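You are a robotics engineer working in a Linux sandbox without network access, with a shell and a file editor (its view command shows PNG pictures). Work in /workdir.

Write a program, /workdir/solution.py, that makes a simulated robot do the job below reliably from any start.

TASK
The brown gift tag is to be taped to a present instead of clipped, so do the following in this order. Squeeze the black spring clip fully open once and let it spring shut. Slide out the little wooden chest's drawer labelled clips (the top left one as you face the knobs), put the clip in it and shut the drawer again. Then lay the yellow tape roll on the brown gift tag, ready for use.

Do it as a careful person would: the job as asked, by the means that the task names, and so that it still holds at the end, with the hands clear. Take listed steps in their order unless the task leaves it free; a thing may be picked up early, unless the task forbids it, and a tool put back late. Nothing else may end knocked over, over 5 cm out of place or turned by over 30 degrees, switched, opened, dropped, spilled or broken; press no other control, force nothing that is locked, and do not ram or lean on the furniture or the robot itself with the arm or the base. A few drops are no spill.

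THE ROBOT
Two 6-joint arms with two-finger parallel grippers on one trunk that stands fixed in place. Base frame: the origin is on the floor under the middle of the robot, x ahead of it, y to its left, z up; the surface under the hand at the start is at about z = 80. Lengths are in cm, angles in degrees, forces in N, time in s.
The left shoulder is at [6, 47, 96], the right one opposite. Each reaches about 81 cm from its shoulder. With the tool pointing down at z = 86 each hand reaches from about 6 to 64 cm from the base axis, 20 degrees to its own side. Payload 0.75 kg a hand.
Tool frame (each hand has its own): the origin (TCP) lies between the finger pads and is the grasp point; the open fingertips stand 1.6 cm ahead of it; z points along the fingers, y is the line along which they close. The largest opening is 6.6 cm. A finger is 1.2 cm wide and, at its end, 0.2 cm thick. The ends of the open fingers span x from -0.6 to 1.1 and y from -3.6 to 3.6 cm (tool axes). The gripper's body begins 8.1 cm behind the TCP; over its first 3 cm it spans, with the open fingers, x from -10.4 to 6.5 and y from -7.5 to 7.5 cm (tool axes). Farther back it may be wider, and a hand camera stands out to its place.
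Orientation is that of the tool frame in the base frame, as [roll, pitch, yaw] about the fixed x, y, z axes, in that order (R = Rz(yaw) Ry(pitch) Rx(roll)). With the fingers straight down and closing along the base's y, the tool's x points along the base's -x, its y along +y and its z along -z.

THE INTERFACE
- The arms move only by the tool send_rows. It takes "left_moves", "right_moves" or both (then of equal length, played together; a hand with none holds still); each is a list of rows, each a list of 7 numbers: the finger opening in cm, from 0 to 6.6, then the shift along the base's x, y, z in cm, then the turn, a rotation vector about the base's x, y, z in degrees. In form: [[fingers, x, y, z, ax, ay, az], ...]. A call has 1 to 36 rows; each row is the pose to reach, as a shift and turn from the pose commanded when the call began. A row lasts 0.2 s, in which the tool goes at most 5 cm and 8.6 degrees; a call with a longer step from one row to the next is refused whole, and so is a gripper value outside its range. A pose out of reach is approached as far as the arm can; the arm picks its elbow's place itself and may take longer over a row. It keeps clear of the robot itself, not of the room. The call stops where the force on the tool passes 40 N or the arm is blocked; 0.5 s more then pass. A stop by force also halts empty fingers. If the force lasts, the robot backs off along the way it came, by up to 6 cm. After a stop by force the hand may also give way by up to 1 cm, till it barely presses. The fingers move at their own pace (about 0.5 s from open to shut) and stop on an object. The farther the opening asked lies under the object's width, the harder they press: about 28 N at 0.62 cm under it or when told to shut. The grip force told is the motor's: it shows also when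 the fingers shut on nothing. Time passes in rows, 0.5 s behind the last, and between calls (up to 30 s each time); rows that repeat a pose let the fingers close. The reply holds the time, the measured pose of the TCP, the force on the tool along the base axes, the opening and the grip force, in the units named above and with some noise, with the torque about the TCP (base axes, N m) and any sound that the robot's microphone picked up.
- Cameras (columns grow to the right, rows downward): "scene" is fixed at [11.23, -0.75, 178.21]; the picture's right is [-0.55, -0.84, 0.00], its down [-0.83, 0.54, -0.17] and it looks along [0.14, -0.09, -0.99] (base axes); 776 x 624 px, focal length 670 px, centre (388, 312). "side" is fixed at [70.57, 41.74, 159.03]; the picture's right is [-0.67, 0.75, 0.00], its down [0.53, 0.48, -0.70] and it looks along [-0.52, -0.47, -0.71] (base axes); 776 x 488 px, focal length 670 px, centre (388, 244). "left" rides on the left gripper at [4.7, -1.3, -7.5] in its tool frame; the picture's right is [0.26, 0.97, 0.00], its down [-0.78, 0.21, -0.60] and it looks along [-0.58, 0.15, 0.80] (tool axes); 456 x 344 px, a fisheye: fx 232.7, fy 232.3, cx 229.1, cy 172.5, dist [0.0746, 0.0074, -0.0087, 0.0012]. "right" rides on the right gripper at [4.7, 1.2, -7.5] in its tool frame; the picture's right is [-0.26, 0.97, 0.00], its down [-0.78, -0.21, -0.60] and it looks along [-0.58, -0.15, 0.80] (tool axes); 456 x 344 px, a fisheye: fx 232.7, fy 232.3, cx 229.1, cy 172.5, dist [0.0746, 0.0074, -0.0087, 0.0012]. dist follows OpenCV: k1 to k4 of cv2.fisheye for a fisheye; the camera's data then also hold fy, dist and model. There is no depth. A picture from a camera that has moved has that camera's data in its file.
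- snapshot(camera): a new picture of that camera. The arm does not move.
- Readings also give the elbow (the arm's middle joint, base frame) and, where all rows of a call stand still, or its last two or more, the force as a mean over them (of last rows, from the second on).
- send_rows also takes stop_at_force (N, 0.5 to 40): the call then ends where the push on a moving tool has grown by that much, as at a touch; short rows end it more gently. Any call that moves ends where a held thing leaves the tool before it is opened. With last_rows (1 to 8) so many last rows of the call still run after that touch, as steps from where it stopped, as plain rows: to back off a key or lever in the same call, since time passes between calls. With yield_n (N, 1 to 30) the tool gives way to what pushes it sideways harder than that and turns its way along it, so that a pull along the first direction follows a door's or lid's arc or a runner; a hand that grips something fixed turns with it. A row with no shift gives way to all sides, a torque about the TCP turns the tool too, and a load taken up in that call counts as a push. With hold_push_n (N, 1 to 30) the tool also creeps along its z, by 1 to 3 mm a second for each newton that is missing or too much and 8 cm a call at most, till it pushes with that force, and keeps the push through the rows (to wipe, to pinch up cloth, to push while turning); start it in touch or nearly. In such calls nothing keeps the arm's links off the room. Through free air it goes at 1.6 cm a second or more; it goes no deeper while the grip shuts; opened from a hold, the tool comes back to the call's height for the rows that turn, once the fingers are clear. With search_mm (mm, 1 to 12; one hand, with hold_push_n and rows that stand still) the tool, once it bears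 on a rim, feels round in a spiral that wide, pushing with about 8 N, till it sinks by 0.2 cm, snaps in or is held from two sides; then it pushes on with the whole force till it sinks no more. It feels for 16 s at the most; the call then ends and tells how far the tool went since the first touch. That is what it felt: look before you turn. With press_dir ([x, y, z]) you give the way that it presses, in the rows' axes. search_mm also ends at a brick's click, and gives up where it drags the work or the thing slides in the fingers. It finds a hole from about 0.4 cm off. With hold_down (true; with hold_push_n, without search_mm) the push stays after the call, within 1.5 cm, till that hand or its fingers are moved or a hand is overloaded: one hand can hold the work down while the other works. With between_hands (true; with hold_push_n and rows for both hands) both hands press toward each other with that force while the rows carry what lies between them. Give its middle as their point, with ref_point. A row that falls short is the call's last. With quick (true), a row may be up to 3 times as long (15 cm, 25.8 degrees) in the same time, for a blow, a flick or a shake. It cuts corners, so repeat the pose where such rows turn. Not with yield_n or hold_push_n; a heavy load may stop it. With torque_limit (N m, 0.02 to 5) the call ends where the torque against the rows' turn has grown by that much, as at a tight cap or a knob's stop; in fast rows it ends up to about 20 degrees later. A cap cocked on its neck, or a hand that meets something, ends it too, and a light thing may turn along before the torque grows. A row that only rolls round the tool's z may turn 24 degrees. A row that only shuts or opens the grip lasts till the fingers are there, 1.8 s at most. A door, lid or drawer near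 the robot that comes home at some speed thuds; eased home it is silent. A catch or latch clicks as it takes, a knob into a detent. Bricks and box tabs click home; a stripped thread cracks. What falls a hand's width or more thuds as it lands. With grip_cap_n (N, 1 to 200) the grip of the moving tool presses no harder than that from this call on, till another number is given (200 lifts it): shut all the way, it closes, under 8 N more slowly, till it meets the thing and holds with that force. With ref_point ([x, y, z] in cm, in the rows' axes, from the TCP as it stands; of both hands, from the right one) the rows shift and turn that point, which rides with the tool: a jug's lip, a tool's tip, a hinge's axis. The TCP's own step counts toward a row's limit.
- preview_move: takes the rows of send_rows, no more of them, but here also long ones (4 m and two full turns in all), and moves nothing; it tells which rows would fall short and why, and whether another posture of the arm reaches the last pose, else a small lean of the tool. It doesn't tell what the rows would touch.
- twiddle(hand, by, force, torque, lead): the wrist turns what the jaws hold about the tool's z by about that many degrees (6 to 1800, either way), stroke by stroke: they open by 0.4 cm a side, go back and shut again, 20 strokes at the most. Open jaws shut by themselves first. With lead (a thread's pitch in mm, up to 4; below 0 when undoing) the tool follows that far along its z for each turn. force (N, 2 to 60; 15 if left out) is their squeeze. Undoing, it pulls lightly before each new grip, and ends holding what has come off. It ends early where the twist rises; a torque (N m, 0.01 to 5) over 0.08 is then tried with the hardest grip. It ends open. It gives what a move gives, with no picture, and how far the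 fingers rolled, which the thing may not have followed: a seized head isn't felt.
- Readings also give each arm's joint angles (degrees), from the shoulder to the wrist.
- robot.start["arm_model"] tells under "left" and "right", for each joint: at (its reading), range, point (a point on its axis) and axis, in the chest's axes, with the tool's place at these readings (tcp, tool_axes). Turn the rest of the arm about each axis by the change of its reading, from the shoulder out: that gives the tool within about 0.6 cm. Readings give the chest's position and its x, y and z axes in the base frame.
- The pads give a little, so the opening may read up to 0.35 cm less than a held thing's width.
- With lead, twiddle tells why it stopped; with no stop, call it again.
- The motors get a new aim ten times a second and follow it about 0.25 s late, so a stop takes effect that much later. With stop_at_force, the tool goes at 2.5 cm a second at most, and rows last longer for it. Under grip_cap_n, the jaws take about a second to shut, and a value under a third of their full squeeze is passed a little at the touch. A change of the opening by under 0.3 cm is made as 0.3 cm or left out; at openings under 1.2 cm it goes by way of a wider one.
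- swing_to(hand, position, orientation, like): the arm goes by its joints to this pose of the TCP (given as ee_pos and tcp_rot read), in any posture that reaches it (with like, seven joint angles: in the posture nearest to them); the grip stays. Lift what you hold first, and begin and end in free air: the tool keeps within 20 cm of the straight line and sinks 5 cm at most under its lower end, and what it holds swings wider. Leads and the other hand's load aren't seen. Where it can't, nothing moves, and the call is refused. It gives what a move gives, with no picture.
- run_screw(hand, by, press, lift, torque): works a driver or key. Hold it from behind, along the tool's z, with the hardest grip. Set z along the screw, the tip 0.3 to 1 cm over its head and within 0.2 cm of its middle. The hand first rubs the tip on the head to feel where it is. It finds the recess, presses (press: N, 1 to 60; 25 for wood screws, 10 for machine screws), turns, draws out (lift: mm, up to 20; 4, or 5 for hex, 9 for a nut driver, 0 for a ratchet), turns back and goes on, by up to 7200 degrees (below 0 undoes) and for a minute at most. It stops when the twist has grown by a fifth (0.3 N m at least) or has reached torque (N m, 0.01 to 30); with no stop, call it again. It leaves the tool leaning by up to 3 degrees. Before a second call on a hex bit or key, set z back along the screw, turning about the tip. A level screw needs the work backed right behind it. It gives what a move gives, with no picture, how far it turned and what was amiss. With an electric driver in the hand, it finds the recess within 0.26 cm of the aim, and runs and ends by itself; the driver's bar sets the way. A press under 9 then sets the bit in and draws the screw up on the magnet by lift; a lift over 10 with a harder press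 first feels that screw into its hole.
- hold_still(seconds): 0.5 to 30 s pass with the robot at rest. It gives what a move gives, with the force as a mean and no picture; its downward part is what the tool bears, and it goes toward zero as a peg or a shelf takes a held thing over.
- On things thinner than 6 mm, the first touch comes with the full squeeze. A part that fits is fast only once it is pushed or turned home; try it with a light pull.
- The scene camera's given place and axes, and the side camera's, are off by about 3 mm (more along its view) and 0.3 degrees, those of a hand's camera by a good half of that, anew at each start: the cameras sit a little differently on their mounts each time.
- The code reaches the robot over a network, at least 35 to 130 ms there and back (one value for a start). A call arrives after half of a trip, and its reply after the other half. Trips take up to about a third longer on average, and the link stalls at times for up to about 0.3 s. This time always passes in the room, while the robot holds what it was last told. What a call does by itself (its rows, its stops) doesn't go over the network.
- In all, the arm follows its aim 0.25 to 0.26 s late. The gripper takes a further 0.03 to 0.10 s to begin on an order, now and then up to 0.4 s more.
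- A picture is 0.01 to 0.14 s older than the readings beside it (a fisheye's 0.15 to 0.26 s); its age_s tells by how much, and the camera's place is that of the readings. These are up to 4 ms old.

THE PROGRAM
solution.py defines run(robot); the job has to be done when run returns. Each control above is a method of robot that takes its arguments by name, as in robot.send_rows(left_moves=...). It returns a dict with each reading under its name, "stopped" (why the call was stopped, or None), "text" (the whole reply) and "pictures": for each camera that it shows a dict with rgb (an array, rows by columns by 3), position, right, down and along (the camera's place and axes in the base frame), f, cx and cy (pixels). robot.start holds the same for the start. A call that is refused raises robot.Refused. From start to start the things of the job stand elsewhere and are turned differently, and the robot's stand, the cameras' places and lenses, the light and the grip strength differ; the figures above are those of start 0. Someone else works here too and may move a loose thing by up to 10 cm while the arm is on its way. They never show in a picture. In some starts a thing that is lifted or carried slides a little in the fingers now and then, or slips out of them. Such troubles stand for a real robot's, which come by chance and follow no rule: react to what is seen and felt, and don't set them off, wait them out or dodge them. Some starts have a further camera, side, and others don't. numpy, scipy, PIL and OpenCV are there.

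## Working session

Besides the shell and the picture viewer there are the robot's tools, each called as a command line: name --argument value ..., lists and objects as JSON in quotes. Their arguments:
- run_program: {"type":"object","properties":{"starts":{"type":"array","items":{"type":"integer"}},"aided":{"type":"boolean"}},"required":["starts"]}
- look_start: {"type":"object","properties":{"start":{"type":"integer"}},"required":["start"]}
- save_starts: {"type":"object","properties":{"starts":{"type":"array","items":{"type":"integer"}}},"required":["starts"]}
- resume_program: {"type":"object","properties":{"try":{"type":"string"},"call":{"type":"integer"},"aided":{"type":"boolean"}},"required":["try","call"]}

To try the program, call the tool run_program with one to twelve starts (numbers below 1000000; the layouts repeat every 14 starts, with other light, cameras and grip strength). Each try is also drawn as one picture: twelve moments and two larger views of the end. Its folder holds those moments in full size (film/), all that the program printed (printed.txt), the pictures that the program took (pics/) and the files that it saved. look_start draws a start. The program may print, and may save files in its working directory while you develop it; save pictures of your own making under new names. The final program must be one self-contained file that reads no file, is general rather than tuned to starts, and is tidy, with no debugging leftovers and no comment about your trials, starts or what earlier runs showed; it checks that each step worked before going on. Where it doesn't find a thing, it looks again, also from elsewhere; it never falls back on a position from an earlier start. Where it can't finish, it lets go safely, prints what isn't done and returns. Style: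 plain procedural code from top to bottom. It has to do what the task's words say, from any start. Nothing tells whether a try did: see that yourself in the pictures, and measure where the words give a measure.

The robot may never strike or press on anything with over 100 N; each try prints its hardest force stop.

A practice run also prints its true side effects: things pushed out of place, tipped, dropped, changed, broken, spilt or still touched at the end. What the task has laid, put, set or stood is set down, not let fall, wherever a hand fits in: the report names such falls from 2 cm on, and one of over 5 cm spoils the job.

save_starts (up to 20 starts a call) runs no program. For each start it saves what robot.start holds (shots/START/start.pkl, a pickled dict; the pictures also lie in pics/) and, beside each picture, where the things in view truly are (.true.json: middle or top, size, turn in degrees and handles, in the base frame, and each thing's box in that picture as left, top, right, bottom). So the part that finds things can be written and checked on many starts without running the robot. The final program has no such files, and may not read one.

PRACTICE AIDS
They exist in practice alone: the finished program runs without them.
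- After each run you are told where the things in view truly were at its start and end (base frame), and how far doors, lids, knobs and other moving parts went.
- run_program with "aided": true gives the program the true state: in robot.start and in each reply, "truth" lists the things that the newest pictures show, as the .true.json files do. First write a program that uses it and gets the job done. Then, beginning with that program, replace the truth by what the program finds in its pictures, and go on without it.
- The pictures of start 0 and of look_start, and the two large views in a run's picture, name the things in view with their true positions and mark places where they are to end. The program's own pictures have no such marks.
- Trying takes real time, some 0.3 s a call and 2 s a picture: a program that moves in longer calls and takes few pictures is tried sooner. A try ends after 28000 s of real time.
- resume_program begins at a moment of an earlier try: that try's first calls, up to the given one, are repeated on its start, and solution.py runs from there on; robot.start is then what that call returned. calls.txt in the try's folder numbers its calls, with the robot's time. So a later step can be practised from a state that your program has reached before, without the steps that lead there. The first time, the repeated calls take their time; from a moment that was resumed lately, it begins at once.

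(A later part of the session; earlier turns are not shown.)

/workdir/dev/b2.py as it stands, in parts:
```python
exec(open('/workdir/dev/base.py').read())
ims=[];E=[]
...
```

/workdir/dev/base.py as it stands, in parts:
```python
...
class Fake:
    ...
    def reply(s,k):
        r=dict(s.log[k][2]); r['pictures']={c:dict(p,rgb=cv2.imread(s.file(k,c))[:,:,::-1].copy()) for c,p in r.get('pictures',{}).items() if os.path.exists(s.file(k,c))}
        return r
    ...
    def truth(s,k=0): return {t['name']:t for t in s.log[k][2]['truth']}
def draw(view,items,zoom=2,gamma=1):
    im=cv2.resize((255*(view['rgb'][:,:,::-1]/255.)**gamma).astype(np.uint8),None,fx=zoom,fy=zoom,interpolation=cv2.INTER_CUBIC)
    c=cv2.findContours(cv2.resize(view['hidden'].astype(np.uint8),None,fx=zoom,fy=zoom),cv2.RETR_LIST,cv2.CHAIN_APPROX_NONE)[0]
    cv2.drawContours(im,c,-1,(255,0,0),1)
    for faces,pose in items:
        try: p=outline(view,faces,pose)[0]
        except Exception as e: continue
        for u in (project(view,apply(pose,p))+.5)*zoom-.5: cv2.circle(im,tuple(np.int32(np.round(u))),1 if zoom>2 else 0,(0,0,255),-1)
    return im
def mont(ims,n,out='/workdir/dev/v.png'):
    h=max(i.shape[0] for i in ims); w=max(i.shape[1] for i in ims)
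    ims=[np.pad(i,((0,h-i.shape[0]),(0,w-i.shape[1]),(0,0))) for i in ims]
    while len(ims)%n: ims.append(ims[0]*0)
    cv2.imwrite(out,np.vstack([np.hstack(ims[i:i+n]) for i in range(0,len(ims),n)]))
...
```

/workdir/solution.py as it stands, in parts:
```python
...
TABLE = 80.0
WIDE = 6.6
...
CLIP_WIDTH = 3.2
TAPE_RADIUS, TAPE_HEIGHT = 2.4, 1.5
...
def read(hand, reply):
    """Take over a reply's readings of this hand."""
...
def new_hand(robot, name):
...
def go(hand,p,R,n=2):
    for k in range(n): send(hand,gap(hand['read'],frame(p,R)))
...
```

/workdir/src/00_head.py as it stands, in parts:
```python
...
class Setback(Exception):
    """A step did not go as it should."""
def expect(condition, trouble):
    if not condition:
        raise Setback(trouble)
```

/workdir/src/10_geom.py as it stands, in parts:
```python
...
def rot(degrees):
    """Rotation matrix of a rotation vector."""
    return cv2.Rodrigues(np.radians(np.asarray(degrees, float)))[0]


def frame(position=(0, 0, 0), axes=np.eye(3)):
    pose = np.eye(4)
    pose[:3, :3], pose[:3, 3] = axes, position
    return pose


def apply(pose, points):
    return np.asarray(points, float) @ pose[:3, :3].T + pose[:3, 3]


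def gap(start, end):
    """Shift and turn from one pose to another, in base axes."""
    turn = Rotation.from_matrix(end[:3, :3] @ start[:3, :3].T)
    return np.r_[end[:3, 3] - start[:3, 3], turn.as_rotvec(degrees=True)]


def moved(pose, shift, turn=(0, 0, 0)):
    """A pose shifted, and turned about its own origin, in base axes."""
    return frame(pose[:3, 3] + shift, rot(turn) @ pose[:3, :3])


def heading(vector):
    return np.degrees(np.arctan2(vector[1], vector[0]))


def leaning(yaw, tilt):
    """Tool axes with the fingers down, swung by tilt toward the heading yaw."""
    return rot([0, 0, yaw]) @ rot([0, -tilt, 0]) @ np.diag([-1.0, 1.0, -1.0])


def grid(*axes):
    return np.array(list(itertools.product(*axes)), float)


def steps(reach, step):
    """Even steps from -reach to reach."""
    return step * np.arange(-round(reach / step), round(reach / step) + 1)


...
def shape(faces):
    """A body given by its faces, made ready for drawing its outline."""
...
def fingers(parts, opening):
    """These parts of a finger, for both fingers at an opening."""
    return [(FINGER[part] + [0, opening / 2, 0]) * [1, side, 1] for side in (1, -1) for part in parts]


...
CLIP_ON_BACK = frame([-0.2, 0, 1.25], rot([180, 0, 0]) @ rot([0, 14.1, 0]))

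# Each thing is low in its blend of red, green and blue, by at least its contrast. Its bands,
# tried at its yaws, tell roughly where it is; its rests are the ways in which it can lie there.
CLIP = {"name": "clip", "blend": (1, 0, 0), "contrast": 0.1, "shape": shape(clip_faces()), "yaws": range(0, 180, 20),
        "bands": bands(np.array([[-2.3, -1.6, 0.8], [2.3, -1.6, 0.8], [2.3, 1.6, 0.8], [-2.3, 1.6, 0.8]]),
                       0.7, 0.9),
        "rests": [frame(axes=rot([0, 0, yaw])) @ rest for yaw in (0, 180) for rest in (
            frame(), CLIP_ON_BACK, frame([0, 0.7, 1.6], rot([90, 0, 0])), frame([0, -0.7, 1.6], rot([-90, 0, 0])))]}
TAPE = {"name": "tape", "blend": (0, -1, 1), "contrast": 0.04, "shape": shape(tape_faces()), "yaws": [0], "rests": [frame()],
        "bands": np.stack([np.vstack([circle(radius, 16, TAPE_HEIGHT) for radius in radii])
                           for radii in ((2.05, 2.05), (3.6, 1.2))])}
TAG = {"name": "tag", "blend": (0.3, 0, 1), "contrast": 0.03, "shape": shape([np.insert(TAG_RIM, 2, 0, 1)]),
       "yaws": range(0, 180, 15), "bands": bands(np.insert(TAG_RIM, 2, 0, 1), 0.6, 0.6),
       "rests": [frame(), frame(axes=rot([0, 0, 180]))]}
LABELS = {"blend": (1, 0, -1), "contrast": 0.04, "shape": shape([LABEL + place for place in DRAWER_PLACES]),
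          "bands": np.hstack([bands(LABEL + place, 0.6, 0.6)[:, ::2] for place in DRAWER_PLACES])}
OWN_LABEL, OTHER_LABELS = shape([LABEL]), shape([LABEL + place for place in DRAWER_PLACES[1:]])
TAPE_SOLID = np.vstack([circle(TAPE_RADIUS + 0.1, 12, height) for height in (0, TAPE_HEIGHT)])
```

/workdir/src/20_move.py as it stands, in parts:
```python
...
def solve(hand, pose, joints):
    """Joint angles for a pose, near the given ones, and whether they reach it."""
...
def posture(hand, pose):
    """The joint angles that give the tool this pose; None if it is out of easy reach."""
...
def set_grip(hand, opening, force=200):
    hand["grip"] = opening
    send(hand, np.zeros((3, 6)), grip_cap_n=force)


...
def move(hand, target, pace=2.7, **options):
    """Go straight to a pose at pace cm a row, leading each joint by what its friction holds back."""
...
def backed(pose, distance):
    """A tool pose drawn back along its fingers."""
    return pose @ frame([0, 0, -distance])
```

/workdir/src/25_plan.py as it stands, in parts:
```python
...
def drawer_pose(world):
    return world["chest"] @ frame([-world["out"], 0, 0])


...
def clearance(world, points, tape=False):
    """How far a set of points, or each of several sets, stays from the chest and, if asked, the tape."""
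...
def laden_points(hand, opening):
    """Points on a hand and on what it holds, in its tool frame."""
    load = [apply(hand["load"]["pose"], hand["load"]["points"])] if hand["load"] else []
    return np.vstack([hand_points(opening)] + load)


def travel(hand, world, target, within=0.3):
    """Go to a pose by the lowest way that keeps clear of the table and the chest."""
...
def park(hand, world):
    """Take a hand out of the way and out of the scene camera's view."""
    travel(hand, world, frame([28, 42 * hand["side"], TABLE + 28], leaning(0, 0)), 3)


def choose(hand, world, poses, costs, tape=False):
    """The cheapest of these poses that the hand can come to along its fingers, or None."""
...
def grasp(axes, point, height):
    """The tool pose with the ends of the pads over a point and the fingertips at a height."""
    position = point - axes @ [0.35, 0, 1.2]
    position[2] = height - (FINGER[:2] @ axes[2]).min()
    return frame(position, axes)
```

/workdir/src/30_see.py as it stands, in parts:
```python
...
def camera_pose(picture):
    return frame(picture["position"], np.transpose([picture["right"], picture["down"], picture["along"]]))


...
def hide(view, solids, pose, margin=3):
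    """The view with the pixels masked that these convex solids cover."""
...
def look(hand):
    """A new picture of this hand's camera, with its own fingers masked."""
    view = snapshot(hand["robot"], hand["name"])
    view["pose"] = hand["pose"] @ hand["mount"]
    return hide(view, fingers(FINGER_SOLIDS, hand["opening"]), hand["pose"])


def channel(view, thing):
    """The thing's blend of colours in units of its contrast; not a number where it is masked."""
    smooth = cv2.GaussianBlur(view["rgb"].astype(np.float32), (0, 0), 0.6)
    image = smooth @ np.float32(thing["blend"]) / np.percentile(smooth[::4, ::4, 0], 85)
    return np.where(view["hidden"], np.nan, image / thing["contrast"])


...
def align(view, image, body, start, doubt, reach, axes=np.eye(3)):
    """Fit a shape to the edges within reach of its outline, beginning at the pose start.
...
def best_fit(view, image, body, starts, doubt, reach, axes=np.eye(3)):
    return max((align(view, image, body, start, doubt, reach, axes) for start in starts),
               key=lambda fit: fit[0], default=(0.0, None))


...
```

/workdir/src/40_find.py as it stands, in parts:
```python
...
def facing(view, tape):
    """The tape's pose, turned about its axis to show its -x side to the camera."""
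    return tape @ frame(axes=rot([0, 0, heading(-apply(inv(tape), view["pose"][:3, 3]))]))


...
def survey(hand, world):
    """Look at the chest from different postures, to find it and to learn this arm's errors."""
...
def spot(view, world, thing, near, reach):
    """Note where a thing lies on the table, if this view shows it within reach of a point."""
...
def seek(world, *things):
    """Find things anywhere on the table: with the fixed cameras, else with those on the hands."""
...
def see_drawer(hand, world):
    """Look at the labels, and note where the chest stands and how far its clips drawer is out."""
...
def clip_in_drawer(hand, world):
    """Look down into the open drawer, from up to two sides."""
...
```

```bash
cd /workdir; cat > src/45_take.py <<'E'
# ---------------------------------------------------------------- taking and setting down

def ground(thing, pose):
    return apply(pose, thing["shape"]["points"])[:, 2].min()


def on_its_side(clip):
    return abs(clip[2, 1]) > 0.7


def clip_grasp(hand, world, along, yaws):
    """A grasp across the clip from above, this far along it, turned from it by one of the yaws."""
    clip = world["clip"]
    point = apply(clip, CLIP_HINGE + [along, 0, 0.12 * along])
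    height = ground(CLIP, clip) + (1.3 if on_its_side(clip) else 0.25)
    options = grid(yaws, range(-10, 41, 10))
    poses = [grasp(leaning(heading(clip[:3, 0]) + yaw, tilt), point, height) for yaw, tilt in options]
    costs = [abs(tilt - 10) + 10 * pose[0, 0] for (_, tilt), pose in zip(options, poses)]
    return choose(hand, world, poses, costs, tape=True)


def tape_grasp(hand, world):
    tape = world["tape"]
    options = grid(range(-180, 180, 15), range(0, 41, 5))
    poses = [grasp(leaning(yaw, tilt), tape[:3, 3], tape[2, 3] + 0.3) for yaw, tilt in options]
    costs = [abs(tilt - 15) + abs(yaw + 35 * hand["side"]) / 5 for yaw, tilt in options]
    return choose(hand, world, poses, costs)


def close_in(hand, world, thing, plan):
    """Bring the open fingers round a thing on the table, looking again as they come nearer."""
    name = thing["name"]
    for _ in range(4):
        goal = plan()
        expect(goal is not None, f"the {hand['name']} hand cannot get at the {name}")
        for back in (9, 3):
            travel(hand, world, backed(goal, back))
            before = world[name]
            expect(spot(look(hand), world, thing, before[:3, 3], [12, 12]), f"the {name} is not where it was")
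            shift, turn = np.split(gap(before, world[name]), 2)
            turn = turn if thing is CLIP else np.zeros(3)
            if norm(shift) > 2 or norm(turn) > 15:
                break
            arm = goal[:3, 3] - before[:3, 3]
            goal = moved(goal, shift + rot(turn * [0, 0, 1]) @ arm - arm, turn * [0, 0, 1])
        else:
            go(hand, backed(goal, 1), pace=1)
            move(hand, goal, 0.5)
            return
    raise Setback(f"the {name} does not lie still")


def lift(hand, world, thing, width, force):
    """Grip the thing between the fingers and raise it a little."""
    set_grip(hand, 0, force)
    expect(abs(hand["opening"] - width) < 0.5, f"the {hand['name']} hand missed the {thing['name']}")
    hand["load"] = {"name": thing["name"], "width": width, "points": thing["shape"]["points"][::8],
                    "pose": inv(hand["pose"]) @ world[thing["name"]], "taken": hand["pose"]}
    move(hand, moved(hand["pose"], [0, 0, 3.5]), 1)


def lower(hand, world, goal):
    """Lower what the hand holds until it rests, let go, and rise straight up."""
    go(hand, moved(goal, [0, 0, 1]), pace=1)
    move(hand, goal, 0.4, stop_at_force=8)
    load, hand["load"] = hand["load"], None
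    world[load["name"]] = hand["pose"] @ load["pose"]
    set_grip(hand, min(WIDE, hand["opening"] + (0.7 if goal[2, 3] > TABLE + 6 else 1.5)))
    move(hand, moved(hand["pose"], [0, 0, 8]), 1.2)
    set_grip(hand, WIDE)


def free_hands(world):
    """Let go safely: put back what is held, and draw the fingers out of whatever is round them."""
    for hand in world["hands"][::-1]:
        if hand["load"]:
            travel(hand, world, moved(hand["load"]["taken"], [0, 0, 3]))
            lower(hand, world, hand["load"]["taken"])
        elif hand["grip"] < WIDE or hand["pose"][2, 3] < TABLE + 4:
            set_grip(hand, min(WIDE, max(hand["grip"], hand["opening"] + 0.7)))
            move(hand, backed(hand["pose"], 7), 1.2)
            set_grip(hand, WIDE)


E
cat > src/50_job.py <<'E'
# ---------------------------------------------------------------- the job

def look_round(world):
    left, right = world["hands"]
    for hand, other in ((right, left), (left, right)):
        park(other, world)
        survey(hand, world)
    seek(world, CLIP, TAPE)


def pinch(hand, world):
    """Squeeze the levers between these fingers as far as they go, and release them."""
    set_grip(hand, 2.6)
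    set_grip(hand, 0)
    world["squeezed"] = 0.35 < hand["opening"] < 0.92
    set_grip(hand, 4.5)
    expect(world["squeezed"], "the clip did not open fully")


def squeeze_clip(world):
    """The left hand holds the clip by its sides, near the mouth, and the right pinches the levers."""
    left, right = world["hands"]
    if world["squeezed"]:
        return
    close_in(left, world, CLIP, lambda: clip_grasp(left, world, 2.0, (0, 180)) if on_its_side(world["clip"])
             else clip_grasp(left, world, -1.3, (0,)))
    if on_its_side(world["clip"]):
        pinch(left, world)
        return free_hands(world)
    if world["clip"][2, 2] < 0:
        world["clip"] = world["clip"] @ inv(CLIP_ON_BACK)
    lift(left, world, CLIP, CLIP_WIDTH, 12)

    places = [frame([world["chest"][0, 3] - 19, y, TABLE + 6], rot([-45, 0, 0])) for y in (6, 10, 2, 14)]
    clip = max(places, key=lambda place: min(8, norm((place - world["tape"])[:2, 3] - [0, 2])))
    travel(left, world, clip @ inv(left["load"]["pose"]))
    clip = left["pose"] @ left["load"]["pose"]
    for back in (8, 2.5, 0):
        travel(right, world, backed(clip @ PINCH, back), 0.15)
        view = hide(look(right), fingers(FINGER_SOLIDS, left["opening"]), left["pose"], 8)
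        starts = [clip @ frame([x, 0, z], rot([0, turn, 0]))
                  for x, z, turn in grid(*[[0, -0.7, 0.7]] * 2, [0, -15, 15])]
        score, clip = best_fit(view, channel(view, CLIP), CLIP["shape"], starts,
                               [0.6, 0.4, 0.6, 1.5, 10, 1.5], 0.4, clip[:3, :3])
        expect(score > 0.5, "the right hand does not see the clip")
        set_grip(right, 4.5) if right["grip"] > 4.5 else None
    go(right, clip @ PINCH, 0.25, 0.5)
    pinch(right, world)
    move(right, backed(right["pose"], 8), 1.2)
    set_grip(right, WIDE)
    park(right, world)
    free_hands(world)


def knob_grasp(hand, world):
    poses = [drawer_pose(world) @ frame(axes=leaning(yaw, tilt)) @ frame([-0.2, 0, -0.7])
             for yaw, tilt in ((0, 45), (0, 55), (-10, 55), (-20, 55))]
    ways = [[moved(pose, world["chest"][:3, 0] * (world["out"] - out)) for out in (-0.5, 10.5)] for pose in poses]
    for pose, way in zip(poses, ways):
        if all(posture(hand, end) is not None for end in way):
            return pose
    raise Setback("the drawer's knob is out of reach")


def slide_drawer(world, out):
    """Take the clips drawer by its knob, slide it till it stands this far out, and look whether it does."""
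    left = world["hands"][0]
    for back in (9, 3):
        travel(left, world, backed(knob_grasp(left, world), back))
        see_drawer(left, world)
    set_grip(left, 3.8)
    go(left, backed(knob_grasp(left, world), 1), pace=1)
    move(left, knob_grasp(left, world), 0.5)
    set_grip(left, 0, 20)
    expect(0.8 < left["opening"] < 2, "the left hand missed the knob")
    held, way = left["pose"], world["chest"][:3, 0] * (world["out"] - out)
    for share, pace in ((0.5, 1), (0.85, 0.8), (1, 0.25)):
        move(left, moved(held, share * way), pace)
    world["out"] = max(0, world["out"] + (held - left["pose"])[:3, 3] @ world["chest"][:3, 0])
    set_grip(left, 3.8)
    move(left, backed(left["pose"], 6), 1.2)
    set_grip(left, WIDE)
    see_drawer(left, world)


def open_drawer(world):
    slide_drawer(world, DRAWER_OUT)
    expect(world["out"] > DRAWER_OUT - 0.8, "the drawer did not come out far enough")


def place_in_drawer(hand, world):
    """The pose that sets the held clip on the drawer's floor with the most room round the fingers."""
    middle = apply(drawer_pose(world), [2.4 + world["out"] / 2, 0, DRAWER_FLOOR])
    points = laden_points(hand, hand["opening"] + 0.7)
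    shifts = grid(steps(2, 0.4), steps(2, 0.4), [0]) @ world["chest"][:3, :3].T
    load, found = apply(hand["load"]["pose"], hand["load"]["points"]), []
    taken = np.degrees(np.arccos(-hand["load"]["taken"][2, 2]))
    for yaw, tilt in grid(range(-90, 31, 15), range(0, 31, 5)):
        pose = grasp(leaning(yaw, tilt), middle, middle[2] + 0.2)
        pose[2, 3] += max(0, middle[2] - apply(pose, load)[:, 2].min())
        if posture(hand, pose) is not None:
            placed = apply(pose, points)
            rooms = clearance(world, placed[placed[:, 2] < middle[2] + 9] + shifts[:, None])
            found.append((rooms.max() - 0.015 * abs(tilt - taken), moved(pose, shifts[np.argmax(rooms)])))
    for room, pose in sorted(found, key=lambda option: -option[0]):
        if room > -0.3 and all(posture(hand, moved(pose, [0, 0, up])) is not None for up in (-1, 10)):
            return pose
    raise Setback("the hand does not fit into the drawer")


def stow_clip(world):
    left = world["hands"][0]
    close_in(left, world, CLIP, lambda: clip_grasp(left, world, -0.2, (0, 180)))
    lift(left, world, CLIP, 1.3 if on_its_side(world["clip"]) else CLIP_WIDTH, 15)
    goal = place_in_drawer(left, world)
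    travel(left, world, moved(goal, [0, 0, 9]), 0.2)
    go(left, moved(goal, [0, 0, 4]), pace=1.2)
    lower(left, world, goal)
    expect(clip_in_drawer(left, world), "the clip is not to be seen in the drawer")


def shut_drawer(world):
    slide_drawer(world, -0.25)
    expect(world["out"] < 0.2, "the drawer is not shut")


def tape_place(hand, world, point):
    """The pose that sets the held tape, level, on a point."""
    load = hand["load"]
    yaws = np.arange(-180, 180, 10)
    axes = [rot([0, 0, yaw]) @ load["taken"][:3, :3] for yaw in yaws]
    poses = [frame(point - turned @ load["pose"][:3, 3], turned) for turned in axes]
    goal = choose(hand, world, poses, [abs(heading(pose[:3, 1] * [1, 1, 0]) - 90 + 20 * hand["side"]) / 5
                                       for pose in poses])
    expect(goal is not None, f"the {hand['name']} hand cannot set the tape down there")
    return goal


def lay_tape(world):
    left, right = world["hands"]
    seek(world, TAPE, TAG)
    if tape_grasp(left, world) is None:
        close_in(right, world, TAPE, lambda: tape_grasp(right, world))
        lift(right, world, TAPE, 2 * TAPE_RADIUS, 12)
        goal = tape_place(right, world, np.array([world["chest"][0, 3] - 18, 2, TABLE]))
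        travel(right, world, moved(goal, [0, 0, 3]))
        lower(right, world, goal)
        park(right, world)
    close_in(left, world, TAPE, lambda: tape_grasp(left, world))
    lift(left, world, TAPE, 2 * TAPE_RADIUS, 12)

    goal = tape_place(left, world, world["tag"][:3, 3])
    for _ in range(3):
        travel(left, world, moved(goal, [0, 0, 7]) )
        view, before = look(left), world["tag"]
        tape = facing(view, left["pose"] @ left["load"]["pose"])
        score, tape = align(view, channel(view, TAPE), TAPE["shape"], tape, [0.6, 0.3, 0.6, 1, 10, 0.1], 0.8,
                            left["pose"][:3, :3])
        if score > 0.6:
            left["load"]["pose"] = inv(left["pose"]) @ tape
        view = hide(view, [TAPE_SOLID], left["pose"] @ left["load"]["pose"])
        expect(spot(view, world, TAG, before[:3, 3], [12, 12]), "the tag is not where it was")
        goal = tape_place(left, world, world["tag"][:3, 3])
        if norm((world["tag"] - before)[:2, 3]) < 2:
            break
    travel(left, world, moved(goal, [0, 0, 3]))
    lower(left, world, goal)

    view = look(left)
    expect(spot(view, world, TAPE, world["tape"][:3, 3], [5, 5]), "the tape is not to be seen")
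    expect(spot(hide(view, [TAPE_SOLID], world["tape"]), world, TAG, world["tag"][:3, 3], [5, 5])
           and norm((world["tape"] - world["tag"])[:2, 3]) < 1, "the tape does not lie on the tag")


def run(robot):
    world = {"hands": [new_hand(robot, "left"), new_hand(robot, "right")],
             "sightings": [], "out": 0.0, "squeezed": False}
    jobs = [(look_round, "finding the things"), (squeeze_clip, "squeezing the clip"),
            (open_drawer, "opening the drawer"), (stow_clip, "putting the clip into the drawer"),
            (shut_drawer, "shutting the drawer"), (lay_tape, "laying the tape on the tag")]
    setbacks = 0
    while jobs and setbacks < 5:
        try:
            if setbacks:
                free_hands(world)
                if jobs[0][0] in (squeeze_clip, stow_clip):
                    seek(world, CLIP)
            jobs[0][0](world)
            jobs, setbacks = jobs[1:], 0
        except (Setback, robot.Refused) as trouble:
            print(f"While {jobs[0][1]}: {trouble}.")
            setbacks += 1
    try:
        free_hands(world)
        for hand in world["hands"]:
            park(hand, world)
    except (Setback, robot.Refused) as trouble:
        print(f"While clearing the hands: {trouble}.")
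    print("Not done: " + ", ".join(name for _, name in jobs) + "." if jobs else "The job is done.")
E
python - <<'E'
s=open('/workdir/src/10_geom.py').read()
s=s.replace('''
# Each thing is low''','''
# The pinching hand in the clip's frame: along the hinge, a little from the levers' end.
PINCH = frame([2.65, -1.0, 0.8], rot([0, -7, 0]) @ rot([0, 0, 15]) @ [[-1, 0, 0], [0, 0, 1], [0, 1, 0]])

# Each thing is low''')
open('/workdir/src/10_geom.py','w').write(s)
E
cat > dev/wrap.py <<'E'


# ---- dev harness: records every call
import pickle as _pk, time as _tm, traceback as _tb
np.set_printoptions(precision=2,suppress=True,linewidth=200)
_TR=[]; _FITS=[]; _S={}
def _where(): return [x.name for x in _tb.extract_stack()[:-2] if x.filename.endswith('solution.py') and x.name not in('run','g','w','<module>','<lambda>','<genexpr>','<listcomp>')]
def _tr(*a): _TR.append('%3d '%(len(_S['L'].log)-1)+' '.join(str(x) for x in a))
class _Log:
    def __init__(s, robot):
        s._r=robot; s.start=robot.start; s.Refused=robot.Refused; s.log=[('start',{},s._strip(robot.start))]; s.truth={}
    def _strip(s,r):
        r=dict(r); t=r.pop('text',None); r['text']=t if r.get('stopped') or (t and ('sound' in t.lower() or 'heard' in t.lower())) else None
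        r['pictures']={c:{k:v for k,v in p.items() if k!='rgb'} for c,p in r.get('pictures',{}).items()}
        return r
    def __getattr__(s,n):
        f=getattr(s._r,n)
        def g(**k):
            r=f(**k); q=s._strip(r); q['where']=_where()
            s.log.append((n,k,q))
            for t in r.get('truth') or []: s.truth[t['name']]=t
            if r.get('stopped'): _tr('STOPPED',q['where'],r['stopped'])
            return r
        return g
def _hook(name,after):
    f=globals()[name]
    def w(*a,**k):
        r=f(*a,**k); after(r,*a,**k); return r
    globals()[name]=w
def _fit(r,view,image,body,*a,**k):
    wh=_where()
    if 'best_fit' in wh: return
    n=[n for n,b in dict(clip=CLIP['shape'],tape=TAPE['shape'],tag=TAG['shape'],labels=LABELS['shape'],own=OWN_LABEL,other=OTHER_LABELS).items() if b is body]
    n=n[0] if n else 'fingers'
    _FITS.append((len(_S['L'].log)-1,n,r[0],r[1],view['pose'],np.packbits(view['hidden']),wh))
    _tr('fit',wh[0],n,'%.2f'%r[0],None if r[1] is None else gap(np.eye(4),r[1]))
def _mv(r,hand,target,*a,**k):
    wh=_where(); n=hand['name']
    if 'go' not in wh: _tr('move',wh[-1],n,'to',target[:3,3],'miss',gap(target,hand['pose']),'F',_S['L'].log[-1][2][n+'_contact_force'])
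def _go(r,hand,target,*a,**k):
    L=_S['L'].log; c=0
    while L[-1-c][2].get('where',[''])[-3:]==['go','move','send'] and len(L)-1-c>_S.get('lastgo',0): c+=1
    _S['lastgo']=len(L)-1
    _tr('go',_where()[-1],hand['name'],'to',target[:3,3],'calls',c,'miss',gap(target,hand['pose']))
_hook('align',_fit); _hook('best_fit',_fit); _hook('move',_mv); _hook('go',_go)
_hook('set_grip',lambda r,hand,o,f=200:_tr('grip',_where()[-1],hand['name'],o,f,'->',hand['opening'],_S['L'].log[-1][2][hand['name']+'_grasp_force'],[(t['name'],t['now']) for t in _S['L'].truth.values() if t['name'] in('spring clip jaw','clips drawer')]))
_hook('see_drawer',lambda r,hand,world:_tr('drawer out %.2f'%world['out'],world['chest'][:3,3]))
_hook('survey',lambda r,hand,world:_tr('chest',gap(np.eye(4),world['chest']),hand['bias']))
_hook('place_in_drawer',lambda r,hand,world:_tr('in drawer',r[:3,3],r[:3,2],'room',clearance(world,apply(r,laden_points(hand,hand['opening']+.7)))))
_print=print
def print(*a): _print(*a); _tr('PRINT',*a)
_run=run
def run(robot):
    L=_S['L']=_Log(robot); t=_tm.process_time()
    try: _run(L)
    finally:
        _pk.dump(L.log,open('log.pkl','wb')); _pk.dump(_FITS,open('fits.pkl','wb')); open('trace.txt','w').write('\n'.join(_TR)+'\n')
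        _print('cpu %.0f s, %d calls'%(_tm.process_time()-t,len(L.log)))
E
cat > dev/build.sh <<'E'
cd /workdir; cat src/*.py dev/wrap.py > solution.py; python -m py_compile solution.py && wc -l solution.py
E
sh dev/build.sh; python -m pyflakes solution.py 2>&1 | head
```

```text
1029 solution.py
python3.13: No module named pyflakes
```

run_program --starts '[1]' --aided true

```text
start 1: the program ran to its end; ended at 254 s after 153 calls; force stops 0; side effects: none; picture: runs/008_start1/film.png
truly, at the start (base frame, cm): spring clip jaw middle [29.1, 21.0, 81.2], turned to -0.0 degrees (shut 0.0, open 28.0); clips drawer middle [56.6, 5.8, 90.9], slid to 0.0 (shut 0.0, open 10.5); spring clip middle [29.1, 21.0, 80.6], turned -90.0 degrees; yellow paper tape roll middle [28.4, 1.0, 80.7], turned -114.0 degrees; kraft gift tag middle [29.0, 21.0, 80.0], turned -90.0 degrees; wiping cloth middle [34.3, -32.7, 80.3], its own corners [[23.6, -23.0, 80.4], [24.4, -42.7, 80.3], [44.3, -42.0, 80.3], [43.5, -22.3, 80.4]], 100% lying open; scrap dish middle [52.5, 18.5, 81.5], turned -90.0 degrees; buttons drawer middle [56.6, -5.0, 90.9], slid to 0.0 (shut 0.0, open 10.5); blocks drawer middle [56.6, 5.8, 83.0], slid to 0.0 (shut 0.0, open 10.5)
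truly, at the end (base frame, cm): spring clip jaw middle [57.1, 5.6, 90.2], turned to -0.0 degrees (shut 0.0, open 28.0); clips drawer middle [56.6, 5.8, 90.9], slid to -0.0 (shut 0.0, open 10.5); spring clip middle [57.1, 5.6, 89.6], turned -89.0 degrees; yellow paper tape roll middle [28.8, 20.8, 80.8], turned -103.0 degrees; kraft gift tag middle [28.9, 20.7, 80.0], turned -91.0 degrees; wiping cloth middle [34.3, -32.7, 80.3], its own corners [[23.6, -23.0, 80.4], [24.4, -42.7, 80.3], [44.3, -42.0, 80.3], [43.5, -22.3, 80.4]], 100% lying open; big acorn mask middle [52.2, 52.5, 80.2], turned -80.0 degrees; round acorn mask middle [55.9, 50.1, 80.2], turned -80.0 degrees; bent tweezers middle [57.7, 33.3, 81.0], turned 7.0 degrees; tweezers leg middle [57.3, 33.9, 80.7], turned to -0.0 degrees (shut 0.0, open 4.0); beech leaf mask middle [58.4, 48.2, 80.2], turned -80.0 degrees; leaf card middle [58.0, 51.1, 80.2], turned -80.0 degrees; scrap dish middle [52.5, 18.5, 81.5], turned -90.0 degrees; birch leaf mask middle [59.0, 52.2, 80.2], turned -80.0 degrees; thread drawer middle [56.6, -15.8, 90.9], slid to 0.0 (shut 0.0, open 10.5)
truly, parts that move: spring clip jaw turns from 0 (shut) to 28 (open) degrees: -0 at the start, -0 to 28 on the way, -0 at the end; clips drawer slides from 0 (shut) to 105 (open) mm: 0 at the start, 0 to 101.7 on the way, -0 at the end; buttons drawer slides from 0 (shut) to 105 (open) mm: 0 at the start, 0 to 0 on the way, 0 at the end; blocks drawer slides from 0 (shut) to 105 (open) mm: 0 at the start, 0 to 0 on the way, 0 at the end; tweezers leg turns from 0 (shut) to 4 (open) degrees: -0 at the start, -0 to -0 on the way, -0 at the end; thread drawer slides from 0 (shut) to 105 (open) mm: 0 at the start, 0 to 0 on the way, 0 at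 the end; magnets drawer slides from 0 (shut) to 105 (open) mm: 0 at the start, 0 to 0 on the way, 0 at the end; masks drawer slides from 0 (shut) to 105 (open) mm: 0 at the start, 0 to 0 on the way, 0 at the end
The job is done.
cpu 11 s, 154 calls
```

```bash
cd /workdir; wc -l src/*; cut -c1-150 runs/008_start1/trace.txt | sed 's/  */ /g' | grep -v "go travel" | tail -n +10
```

```text
   64 src/00_head.py
  141 src/10_geom.py
  126 src/20_move.py
   75 src/25_plan.py
  135 src/30_see.py
  147 src/40_find.py
   84 src/45_take.py
  199 src/50_job.py
  971 total
 18 fit look_round labels 1.00 [49.4 5.88 91.13 0.18 0.08 -0.5 ]
 20 fit look_round labels 1.00 [49.71 5.82 91.22 0.08 0.3 -0.52]
 20 chest [49.71 5.83 91.2 0. 0. -0.48] [-0.26 -0.22 0.3 -0.31 0.01 5.64]
 22 fit look_round clip 1.00 [28.81 19.93 79.91 -0.07 0.21 -0.07]
 22 fit look_round tape 0.97 [ 28.08 0.17 79.86 1.16 -0.97 101.84]
 25 fit squeeze_clip clip 1.00 [29.18 21.21 79.83 1.48 -0.3 0.38]
 28 fit squeeze_clip clip 1.00 [29.05 21.17 79.96 -0.84 -0.03 -0.68]
 29 go close_in left to [27.71 21.18 82.97] calls 1 miss [ 0.06 -0.06 0.09 -0.16 0.07 -0.01]
 30 move close_in left to [27.89 21.18 81.98] miss [ 0.01 0.06 -0.04 0.09 -0.25 0.43] F [1.1, -1.5, 6.7]
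 31 grip lift left 0 12 -> 3.17 9.5 [('spring clip jaw', -0.0), ('clips drawer', 0.0)]
 32 move lift left to [27.83 21.27 85.35] miss [-0.22 0.23 -0.35 0.68 0.61 -0.07] F [-0.7, 2.2, -11.8]
 37 fit squeeze_clip clip 0.95 [ 30.66 9.75 85.82 -44.93 0.93 1.51]
 38 grip squeeze_clip right 4.5 200 -> 4.49 0.1 [('spring clip jaw', -0.0), ('clips drawer', 0.0)]
 40 fit squeeze_clip clip 0.85 [ 30.58 9.95 85.61 -45.45 0.67 1.94]
 42 fit squeeze_clip clip 0.85 [ 30.63 9.93 85.64 -44.88 0.08 1.6 ]
 42 go squeeze_clip right to [33.3 9.85 86.88] calls 0 miss [-0.07 -0.03 -0.18 -0.51 0.54 0.01]
 43 grip pinch right 2.6 200 -> 2.61 0.1 [('spring clip jaw', -0.0), ('clips drawer', 0.0)]
 44 grip pinch right 0 200 -> 0.76 33.3 [('spring clip jaw', 28.0), ('clips drawer', 0.0)]
 45 grip pinch right 4.5 200 -> 4.46 0.1 [('spring clip jaw', -0.0), ('clips drawer', 0.0)]
 46 move squeeze_clip right to [35.63 4.79 92.35] miss [ 0.1 -0.04 -1.19 -0.66 0.62 0.44] F [14.4, 17.1, -4.2]
 47 grip squeeze_clip right 6.6 200 -> 6.57 0.0 [('spring clip jaw', -0.0), ('clips drawer', 0.0)]
 51 go lower left to [27.83 21.27 82.85] calls 2 miss [ 0.03 0.08 -0.04 -0.07 0.2 0.29]
 52 STOPPED ['squeeze_clip', 'free_hands', 'lower', 'move', 'send'] stopped in row 4 (left hand): the force on the tool changed by as much as was aske
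 52 move lower left to [27.83 21.27 81.85] miss [ 0.07 -0.14 0.25 0.07 -0.31 -0.08] F [2.7, -4.3, -2.0]
 53 grip lower left 4.640000000000001 200 -> 4.65 0.0 [('spring clip jaw', -0.0), ('clips drawer', 0.0)]
 54 move lower left to [27.83 21.27 90.12] miss [-0.11 -0.18 0.16 -0.51 0.42 -0.04] F [-1.4, 0.8, -10.3]
 55 grip lower left 6.6 200 -> 6.6 0.0 [('spring clip jaw', -0.0), ('clips drawer', 0.0)]
 60 fit open_drawer other 0.99 [49.71 5.96 91.24 0.14 0.04 -0.39]
 60 fit open_drawer own 1.00 [49.68 5.96 91.25 0.16 0.02 -0.39]
 60 drawer out 0.03 [49.71 5.96 91.25]
 63 fit open_drawer other 0.86 [49.62 5.98 91.18 0.14 -0.53 -0.42]
 63 fit open_drawer own 1.00 [49.71 5.98 91.22 0.16 -0.63 -0.4 ]
 63 drawer out -0.09 [49.62 5.98 91.22]
 64 grip slide_drawer left 3.8 200 -> 3.8 0.0 [('spring clip jaw', -0.0), ('clips drawer', 0.0)]
 65 go slide_drawer left to [48.65 5.99 92.56] calls 1 miss [-0. -0.05 -0.12 0.22 -0.26 -0.31]
 66 move slide_drawer left to [49.36 5.98 91.85] miss [-0.1 -0.03 -0.07 -0.11 0.39 0.07] F [-12.2, 15.7, 1.6]
 67 grip slide_drawer left 0 20 -> 1.52 19.2 [('spring clip jaw', -0.0), ('clips drawer', -0.0)]
 68 move slide_drawer left to [44.25 6. 91.77] miss [ 0.25 -0.03 -0. 0.1 -0.74 0.09] F [10.6, -15.2, -0.1]
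 69 move slide_drawer left to [40.72 6.03 91.77] miss [-0.14 -0.09 -0. 0.11 -0.04 -0.39] F [10.2, -15.5, -1.1]
 70 move slide_drawer left to [39.21 6.04 91.77] miss [-0.09 -0.1 -0.01 0.24 -0.07 -0.16] F [9.0, -17.3, -2.2]
 71 grip slide_drawer left 3.8 200 -> 3.8 0.0 [('spring clip jaw', -0.0), ('clips drawer', 10.17)]
 72 move slide_drawer left to [34.86 6.18 95.92] miss [ 0.08 -0.23 -0.24 -0. 0.07 -0.08] F [6.7, -14.7, -3.4]
 73 grip slide_drawer left 6.6 200 -> 6.6 0.1 [('spring clip jaw', -0.0), ('clips drawer', 10.17)]
 74 fit open_drawer other 0.76 [49.61 5.86 91.25 0.14 0.09 -0.31]
 74 fit open_drawer own 1.00 [39.53 5.91 91.21 0.13 0.06 -0.3 ]
 74 drawer out 10.08 [49.61 5.86 91.2 ]
 78 fit stow_clip clip 1.00 [29.1 21.13 79.85 -0.21 -0.06 -0.74]
 80 fit stow_clip clip 1.00 [29. 21.13 79.93 -0.37 -0.03 -0.79]
 81 go close_in left to [28.76 21.14 82.92] calls 1 miss [ 0.09 0.04 -0.02 0.15 0.14 -0.16]
 82 move close_in left to [28.94 21.14 81.94] miss [ 0. 0.05 -0.04 -0.11 -0.33 0.4 ] F [2.3, -2.7, 7.0]
 83 grip lift left 0 15 -> 3.17 12.9 [('spring clip jaw', -0.0), ('clips drawer', 10.17)]
 84 move lift left to [28.99 21.29 85.34] miss [-0.4 0.19 -0.41 0.58 0.63 0.31] F [-1.0, 2.1, -11.0]
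 84 in drawer [46.59 5.88 91.18] [ 0.26 0. -0.97] room 0.34791723943828695
 96 go stow_clip left to [46.59 5.88 95.18] calls 5 miss [-0.01 0.28 0.23 0.48 -0.07 -0.14]
101 go lower left to [46.59 5.88 92.18] calls 5 miss [ 0.29 -0.06 0.28 -0.23 -0.29 -0.25]
102 STOPPED ['stow_clip', 'lower', 'move', 'send'] stopped in row 2 (left hand): the force on the tool changed by as much as was asked; the commanded 
102 move lower left to [46.59 5.88 91.18] miss [ 0.38 -0.13 1.16 -0.36 -0.58 -0.38] F [12.4, -14.2, 3.6]
103 grip lower left 3.87 200 -> 3.86 0.0 [('spring clip jaw', -0.0), ('clips drawer', 10.17)]
104 move lower left to [ 46.95 5.83 100.27] miss [ 0.03 0.18 0. 0.36 -0.24 0.29] F [-21.1, 26.3, -10.3]
105 grip lower left 6.6 200 -> 6.57 0.1 [('spring clip jaw', -0.0), ('clips drawer', 10.17)]
108 fit stow_clip clip 0.55 [ 46.88 5.85 90. -178.46 -0.61 -22.31]
111 fit shut_drawer other 0.81 [49.6 5.84 91.3 0.12 0.22 -0.32]
111 fit shut_drawer own 1.00 [39.52 5.89 91.23 0.17 0.2 -0.34]
111 drawer out 10.08 [49.6 5.83 91.19]
115 fit shut_drawer other 0.68 [49.71 5.83 91.19 0.12 -0.24 -0.42]
115 fit shut_drawer own 1.00 [39.59 5.94 91.2 0.1 -0.28 -0.38]
115 drawer out 10.12 [49.71 5.87 91.25]
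116 grip slide_drawer left 3.8 200 -> 3.76 0.0 [('spring clip jaw', -0.0), ('clips drawer', 10.17)]
117 go slide_drawer left to [38.53 5.97 92.59] calls 1 miss [ 0.04 0.01 0.13 -0.4 -0.31 0.09]
118 move slide_drawer left to [39.24 5.96 91.89] miss [ 0.03 0.09 -0.04 0.37 -0.01 -0.3 ] F [-7.5, 13.8, 1.2]
119 grip slide_drawer left 0 20 -> 1.49 19.3 [('spring clip jaw', -0.0), ('clips drawer', 10.16)]
120 move slide_drawer left to [44.56 5.91 91.85] miss [-0.26 0.06 0.01 0.01 0.42 0.05] F [-10.5, 14.2, 2.1]
121 move slide_drawer left to [48.19 5.88 91.85] miss [0.19 0.09 0.01 0.1 0.42 0.13] F [-12.7, 16.2, 3.1]
122 move slide_drawer left to [49.74 5.87 91.85] miss [-0.03 0.1 -0.08 -0.18 -0.04 0.32] F [-19.1, 24.0, 3.1]
123 grip slide_drawer left 3.8 200 -> 3.86 0.3 [('spring clip jaw', -0.0), ('clips drawer', -0.0)]
124 move slide_drawer left to [45.41 5.8 95.79] miss [ 0.02 -0.21 -0.92 0.75 0.67 -0.05] F [12.0, -16.7, -3.7]
125 grip slide_drawer left 6.6 200 -> 6.6 0.0 [('spring clip jaw', -0.0), ('clips drawer', -0.0)]
126 fit shut_drawer other 1.00 [49.7 5.99 91.16 0.11 -0.34 -0.44]
126 fit shut_drawer own 1.00 [49.74 5.99 91.2 0.1 -0.45 -0.41]
126 drawer out -0.04 [49.7 5.99 91.2 ]
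128 fit lay_tape tape 0.97 [ 28.08 0.19 79.83 1.18 -1.01 101.42]
128 fit lay_tape tag 1.00 [28.76 19.61 79.95 -0.2 -0.02 89.02]
132 fit lay_tape tape 0.96 [ 28.66 1.09 80. -0.66 -1.52 -12.45]
136 fit lay_tape tape 0.95 [ 28.64 1.12 79.99 -0.15 -1.65 -17.89]
138 go close_in left to [28.44 1.24 83.09] calls 2 miss [-0.08 0.02 -0.09 -0.01 0.34 -0.29]
139 move close_in left to [28.67 1.11 82.12] miss [-0. 0.19 0.06 0.41 -0.21 -0.01] F [-6.7, 15.2, 3.3]
140 grip lift left 0 12 -> 4.59 10.1 [('spring clip jaw', -0.0), ('clips drawer', -0.0)]
141 move lift left to [28.83 1.17 85.72] miss [-0.24 0.3 -1.13 1.41 0.95 0.18] F [-1.1, 1.7, -8.7]
145 fit lay_tape tape 0.88 [28.8 19.89 86.67 -0.24 -2.66 -9.45]
145 fit lay_tape tag 1.00 [29. 20.92 80. -0.5 0.04 88.84]
147 go lower left to [29.04 20.87 83.34] calls 1 miss [ 0.08 0.01 -0.03 0.15 -0.03 0.19]
148 move lower left to [29.04 20.87 82.34] miss [ 0. -0. 0.07 -0.33 -0.13 0.08] F [1.0, -3.4, 6.4]
149 grip lower left 6.09 200 -> 6.11 0.0 [('spring clip jaw', -0.0), ('clips drawer', -0.0)]
150 move lower left to [29. 20.91 90.33] miss [-0.21 0.15 -0.44 0.86 0.56 -0.4 ] F [-1.5, 1.3, -9.4]
151 grip lower left 6.6 200 -> 6.6 0.0 [('spring clip jaw', -0.0), ('clips drawer', -0.0)]
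152 fit lay_tape tape 0.86 [ 28.85 20.99 80.14 -0.22 -2.28 -11.19]
152 fit lay_tape tag 1.00 [28.98 20.93 79.96 -0.45 0.33 88.75]
153 PRINT The job is done.
```

View /workdir/runs/008_start1/film.png

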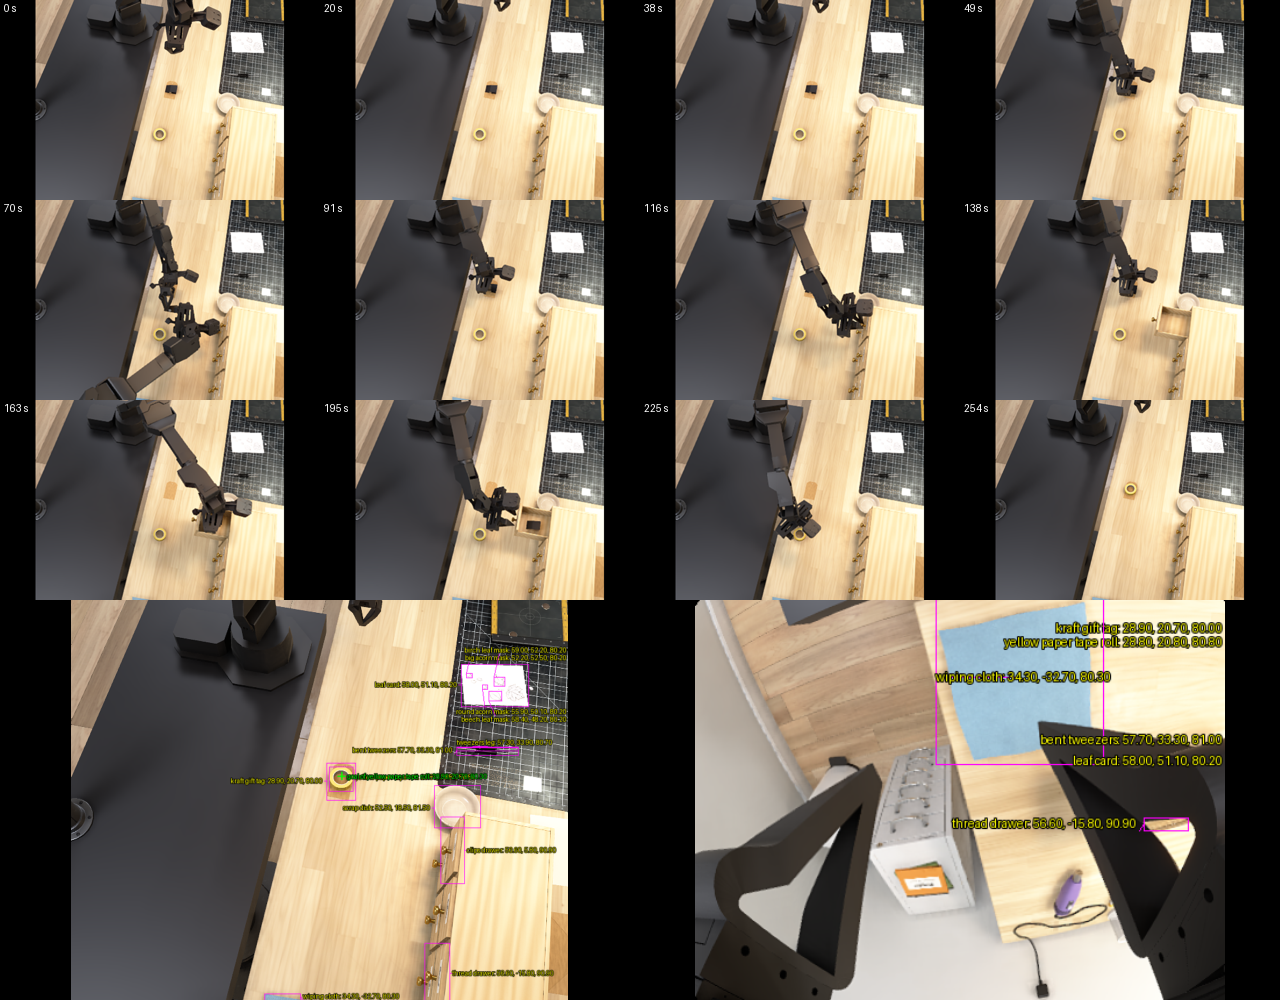

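```bash
cd /workdir; cat > dev/fits.py <<'E'
exec(open('/workdir/dev/base.py').read())
# fits.py ncol zoom gamma run:call,call ...
B=dict(clip=CLIP['shape'],tape=TAPE['shape'],tag=TAG['shape'],labels=LABELS['shape'],own=OWN_LABEL,other=OTHER_LABELS); ims=[]
for a in sys.argv[4:]:
    run,ks=a.split(':'); r=Fake('runs/'+run); F=pickle.load(open(r.run+'/fits.pkl','rb'))
    for k in map(int,ks.split(',')):
        v=list(r.reply(k)['pictures'].values())[0]; fs=[f for f in F if f[0]==k and f[1] in B]; sh=v['rgb'].shape[:2]
        v['pose']=fs[-1][4] if fs else camera_pose(v); v['hidden']=np.unpackbits(fs[-1][5])[:sh[0]*sh[1]].reshape(sh) if fs else np.zeros(sh,np.uint8)
        z=float(sys.argv[2])*456/sh[1]
        im=draw(v,[(B[f[1]],f[3]) for f in fs if f[3] is not None],z,float(sys.argv[3])); cv2.putText(im,f'{run}:{k} '+' '.join('%s %.2f'%f[1:3] for f in fs),(5,im.shape[0]-8),0,.5,(0,255,0),1); ims.append(im)
mont(ims,int(sys.argv[1]))
E
sed -i 's/1 if zoom>2 else 0/1 if zoom>1 else 0/' dev/base.py
python dev/fits.py 3 1.2 0.8 008_start1:37,42,74,108,145,152
cat > dev/lag.py <<'E'
exec(open('/workdir/dev/base.py').read())
r=Fake('runs/'+sys.argv[1]); a,b=map(int,sys.argv[2:4]); name='left'; h=new_hand(r,name)
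for i in range(1,b+1):
    n,k,rep=r.log[i]
    if n!='send_rows' or name+'_moves' not in k: continue
    q=h['joints']; P=h['read']; st=np.array(k[name+'_moves'][-1][1:]); read(h,rep)
    if i>=a: print(i,len(k[name+'_moves']),'cmd',solve(h,moved(P,st[:3],st[3:]),h['joints'])[0]-q,'got',h['joints']-q,'F',rep[name+'_contact_force'])
E
python dev/lag.py 008_start1 86 104
```

```text
86 11 cmd [ -3.78  51.43 -75.89  -3.83  21.08  -7.19] got [ -3.84  51.53 -77.69  -3.15  21.62  -7.52] F [-22.3, 24.1, -11.4]
87 3 cmd [ 0.06 -4.46  9.99 -0.11 -6.37  1.9 ] got [-0.05 -2.51 10.09 -0.32 -6.41  1.37] F [23.2, -29.2, 8.2]
88 3 cmd [ 0.51 -0.86 -1.28  0.71  1.03  0.03] got [ 0.39 -0.92 -0.61  0.43  0.86  0.29] F [-3.6, 4.4, -9.4]
89 3 cmd [-0.68  0.08 -0.1  -0.72 -0.8  -0.76] got [-0.47  0.08 -0.27 -0.4  -0.27 -0.49] F [6.4, -8.3, -1.7]
90 3 cmd [ 0.59 -0.01  0.8   0.67 -0.05  0.73] got [ 0.39 -0.41  1.17  0.4  -0.69  0.71] F [25.0, -28.2, 9.1]
91 3 cmd [-0.6   1.48 -1.55 -0.72  1.12 -0.98] got [-0.31 -0.03 -0.06 -0.28  0.33 -0.51] F [2.2, -3.1, -1.2]
92 7 cmd [  0.11  -2.3   12.24  -0.11 -10.91   2.69] got [  0.01  -1.44  12.    -0.47 -10.76   2.59] F [21.5, -24.6, 4.2]
93 3 cmd [ 0.51  1.34 -0.96  0.85  0.85 -0.9 ] got [ 0.43 -0.01 -0.32  0.65  0.69 -0.55] F [-11.9, 15.0, -7.6]
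94 3 cmd [-0.72  0.25 -0.03 -0.79 -0.84  0.65] got [-0.53 -0.08  0.12 -0.47 -0.99 -0.02] F [5.1, -7.6, 2.8]
95 3 cmd [ 0.61  0.32 -0.14  0.68  1.15  0.16] got [0.41 0.01 0.06 0.35 0.29 0.33] F [6.1, -7.0, 1.8]
96 3 cmd [-0.6   0.32 -0.21 -0.67  0.36 -0.67] got [-0.26 -0.04  0.02 -0.48  0.76 -0.47] F [-10.2, 11.3, -2.3]
97 6 cmd [ 0.07  0.8   5.32  0.07 -6.17  1.91] got [-0.04  0.15  5.09 -0.14 -5.62  1.79] F [4.4, -4.8, 6.3]
98 3 cmd [ 0.51  0.64 -0.96  0.71 -0.06 -0.88] got [ 0.37  0.99 -0.63  0.85 -0.36 -0.49] F [-17.5, 22.8, -4.1]
99 3 cmd [-0.65 -1.44  0.84 -1.13  0.82  0.61] got [-0.47 -0.07  0.38 -0.93  0.31  0.15] F [12.6, -15.3, 0.5]
100 3 cmd [ 0.61 -0.27 -0.74  0.8   0.01 -0.04] got [ 0.31 -0.09 -0.07  0.62  0.43  0.09] F [2.4, -2.3, -2.8]
101 3 cmd [-0.5  -0.17 -0.08 -0.82 -0.9  -0.64] got [-0.28  0.04 -0.94 -0.3  -0.21 -0.63] F [-9.2, 9.2, -5.1]
102 6 cmd [ 0.18  0.1   2.82 -0.11 -1.83  1.35] got [ 0.02  0.06  0.18 -0.15 -0.53  0.01] F [12.4, -14.2, 3.6]
103 3 cmd [ 0. -0.  0. -0. -0.  0.] got [-0.03 -0.08  0.26  0.03 -0.08  0.18] F [11.6, -13.4, 3.9]
104 9 cmd [ -0.     2.43 -18.38   0.44  16.61  -3.81] got [  0.02   1.09 -17.29  -0.02  16.04  -3.06] F [-21.1, 26.3, -10.3]
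```

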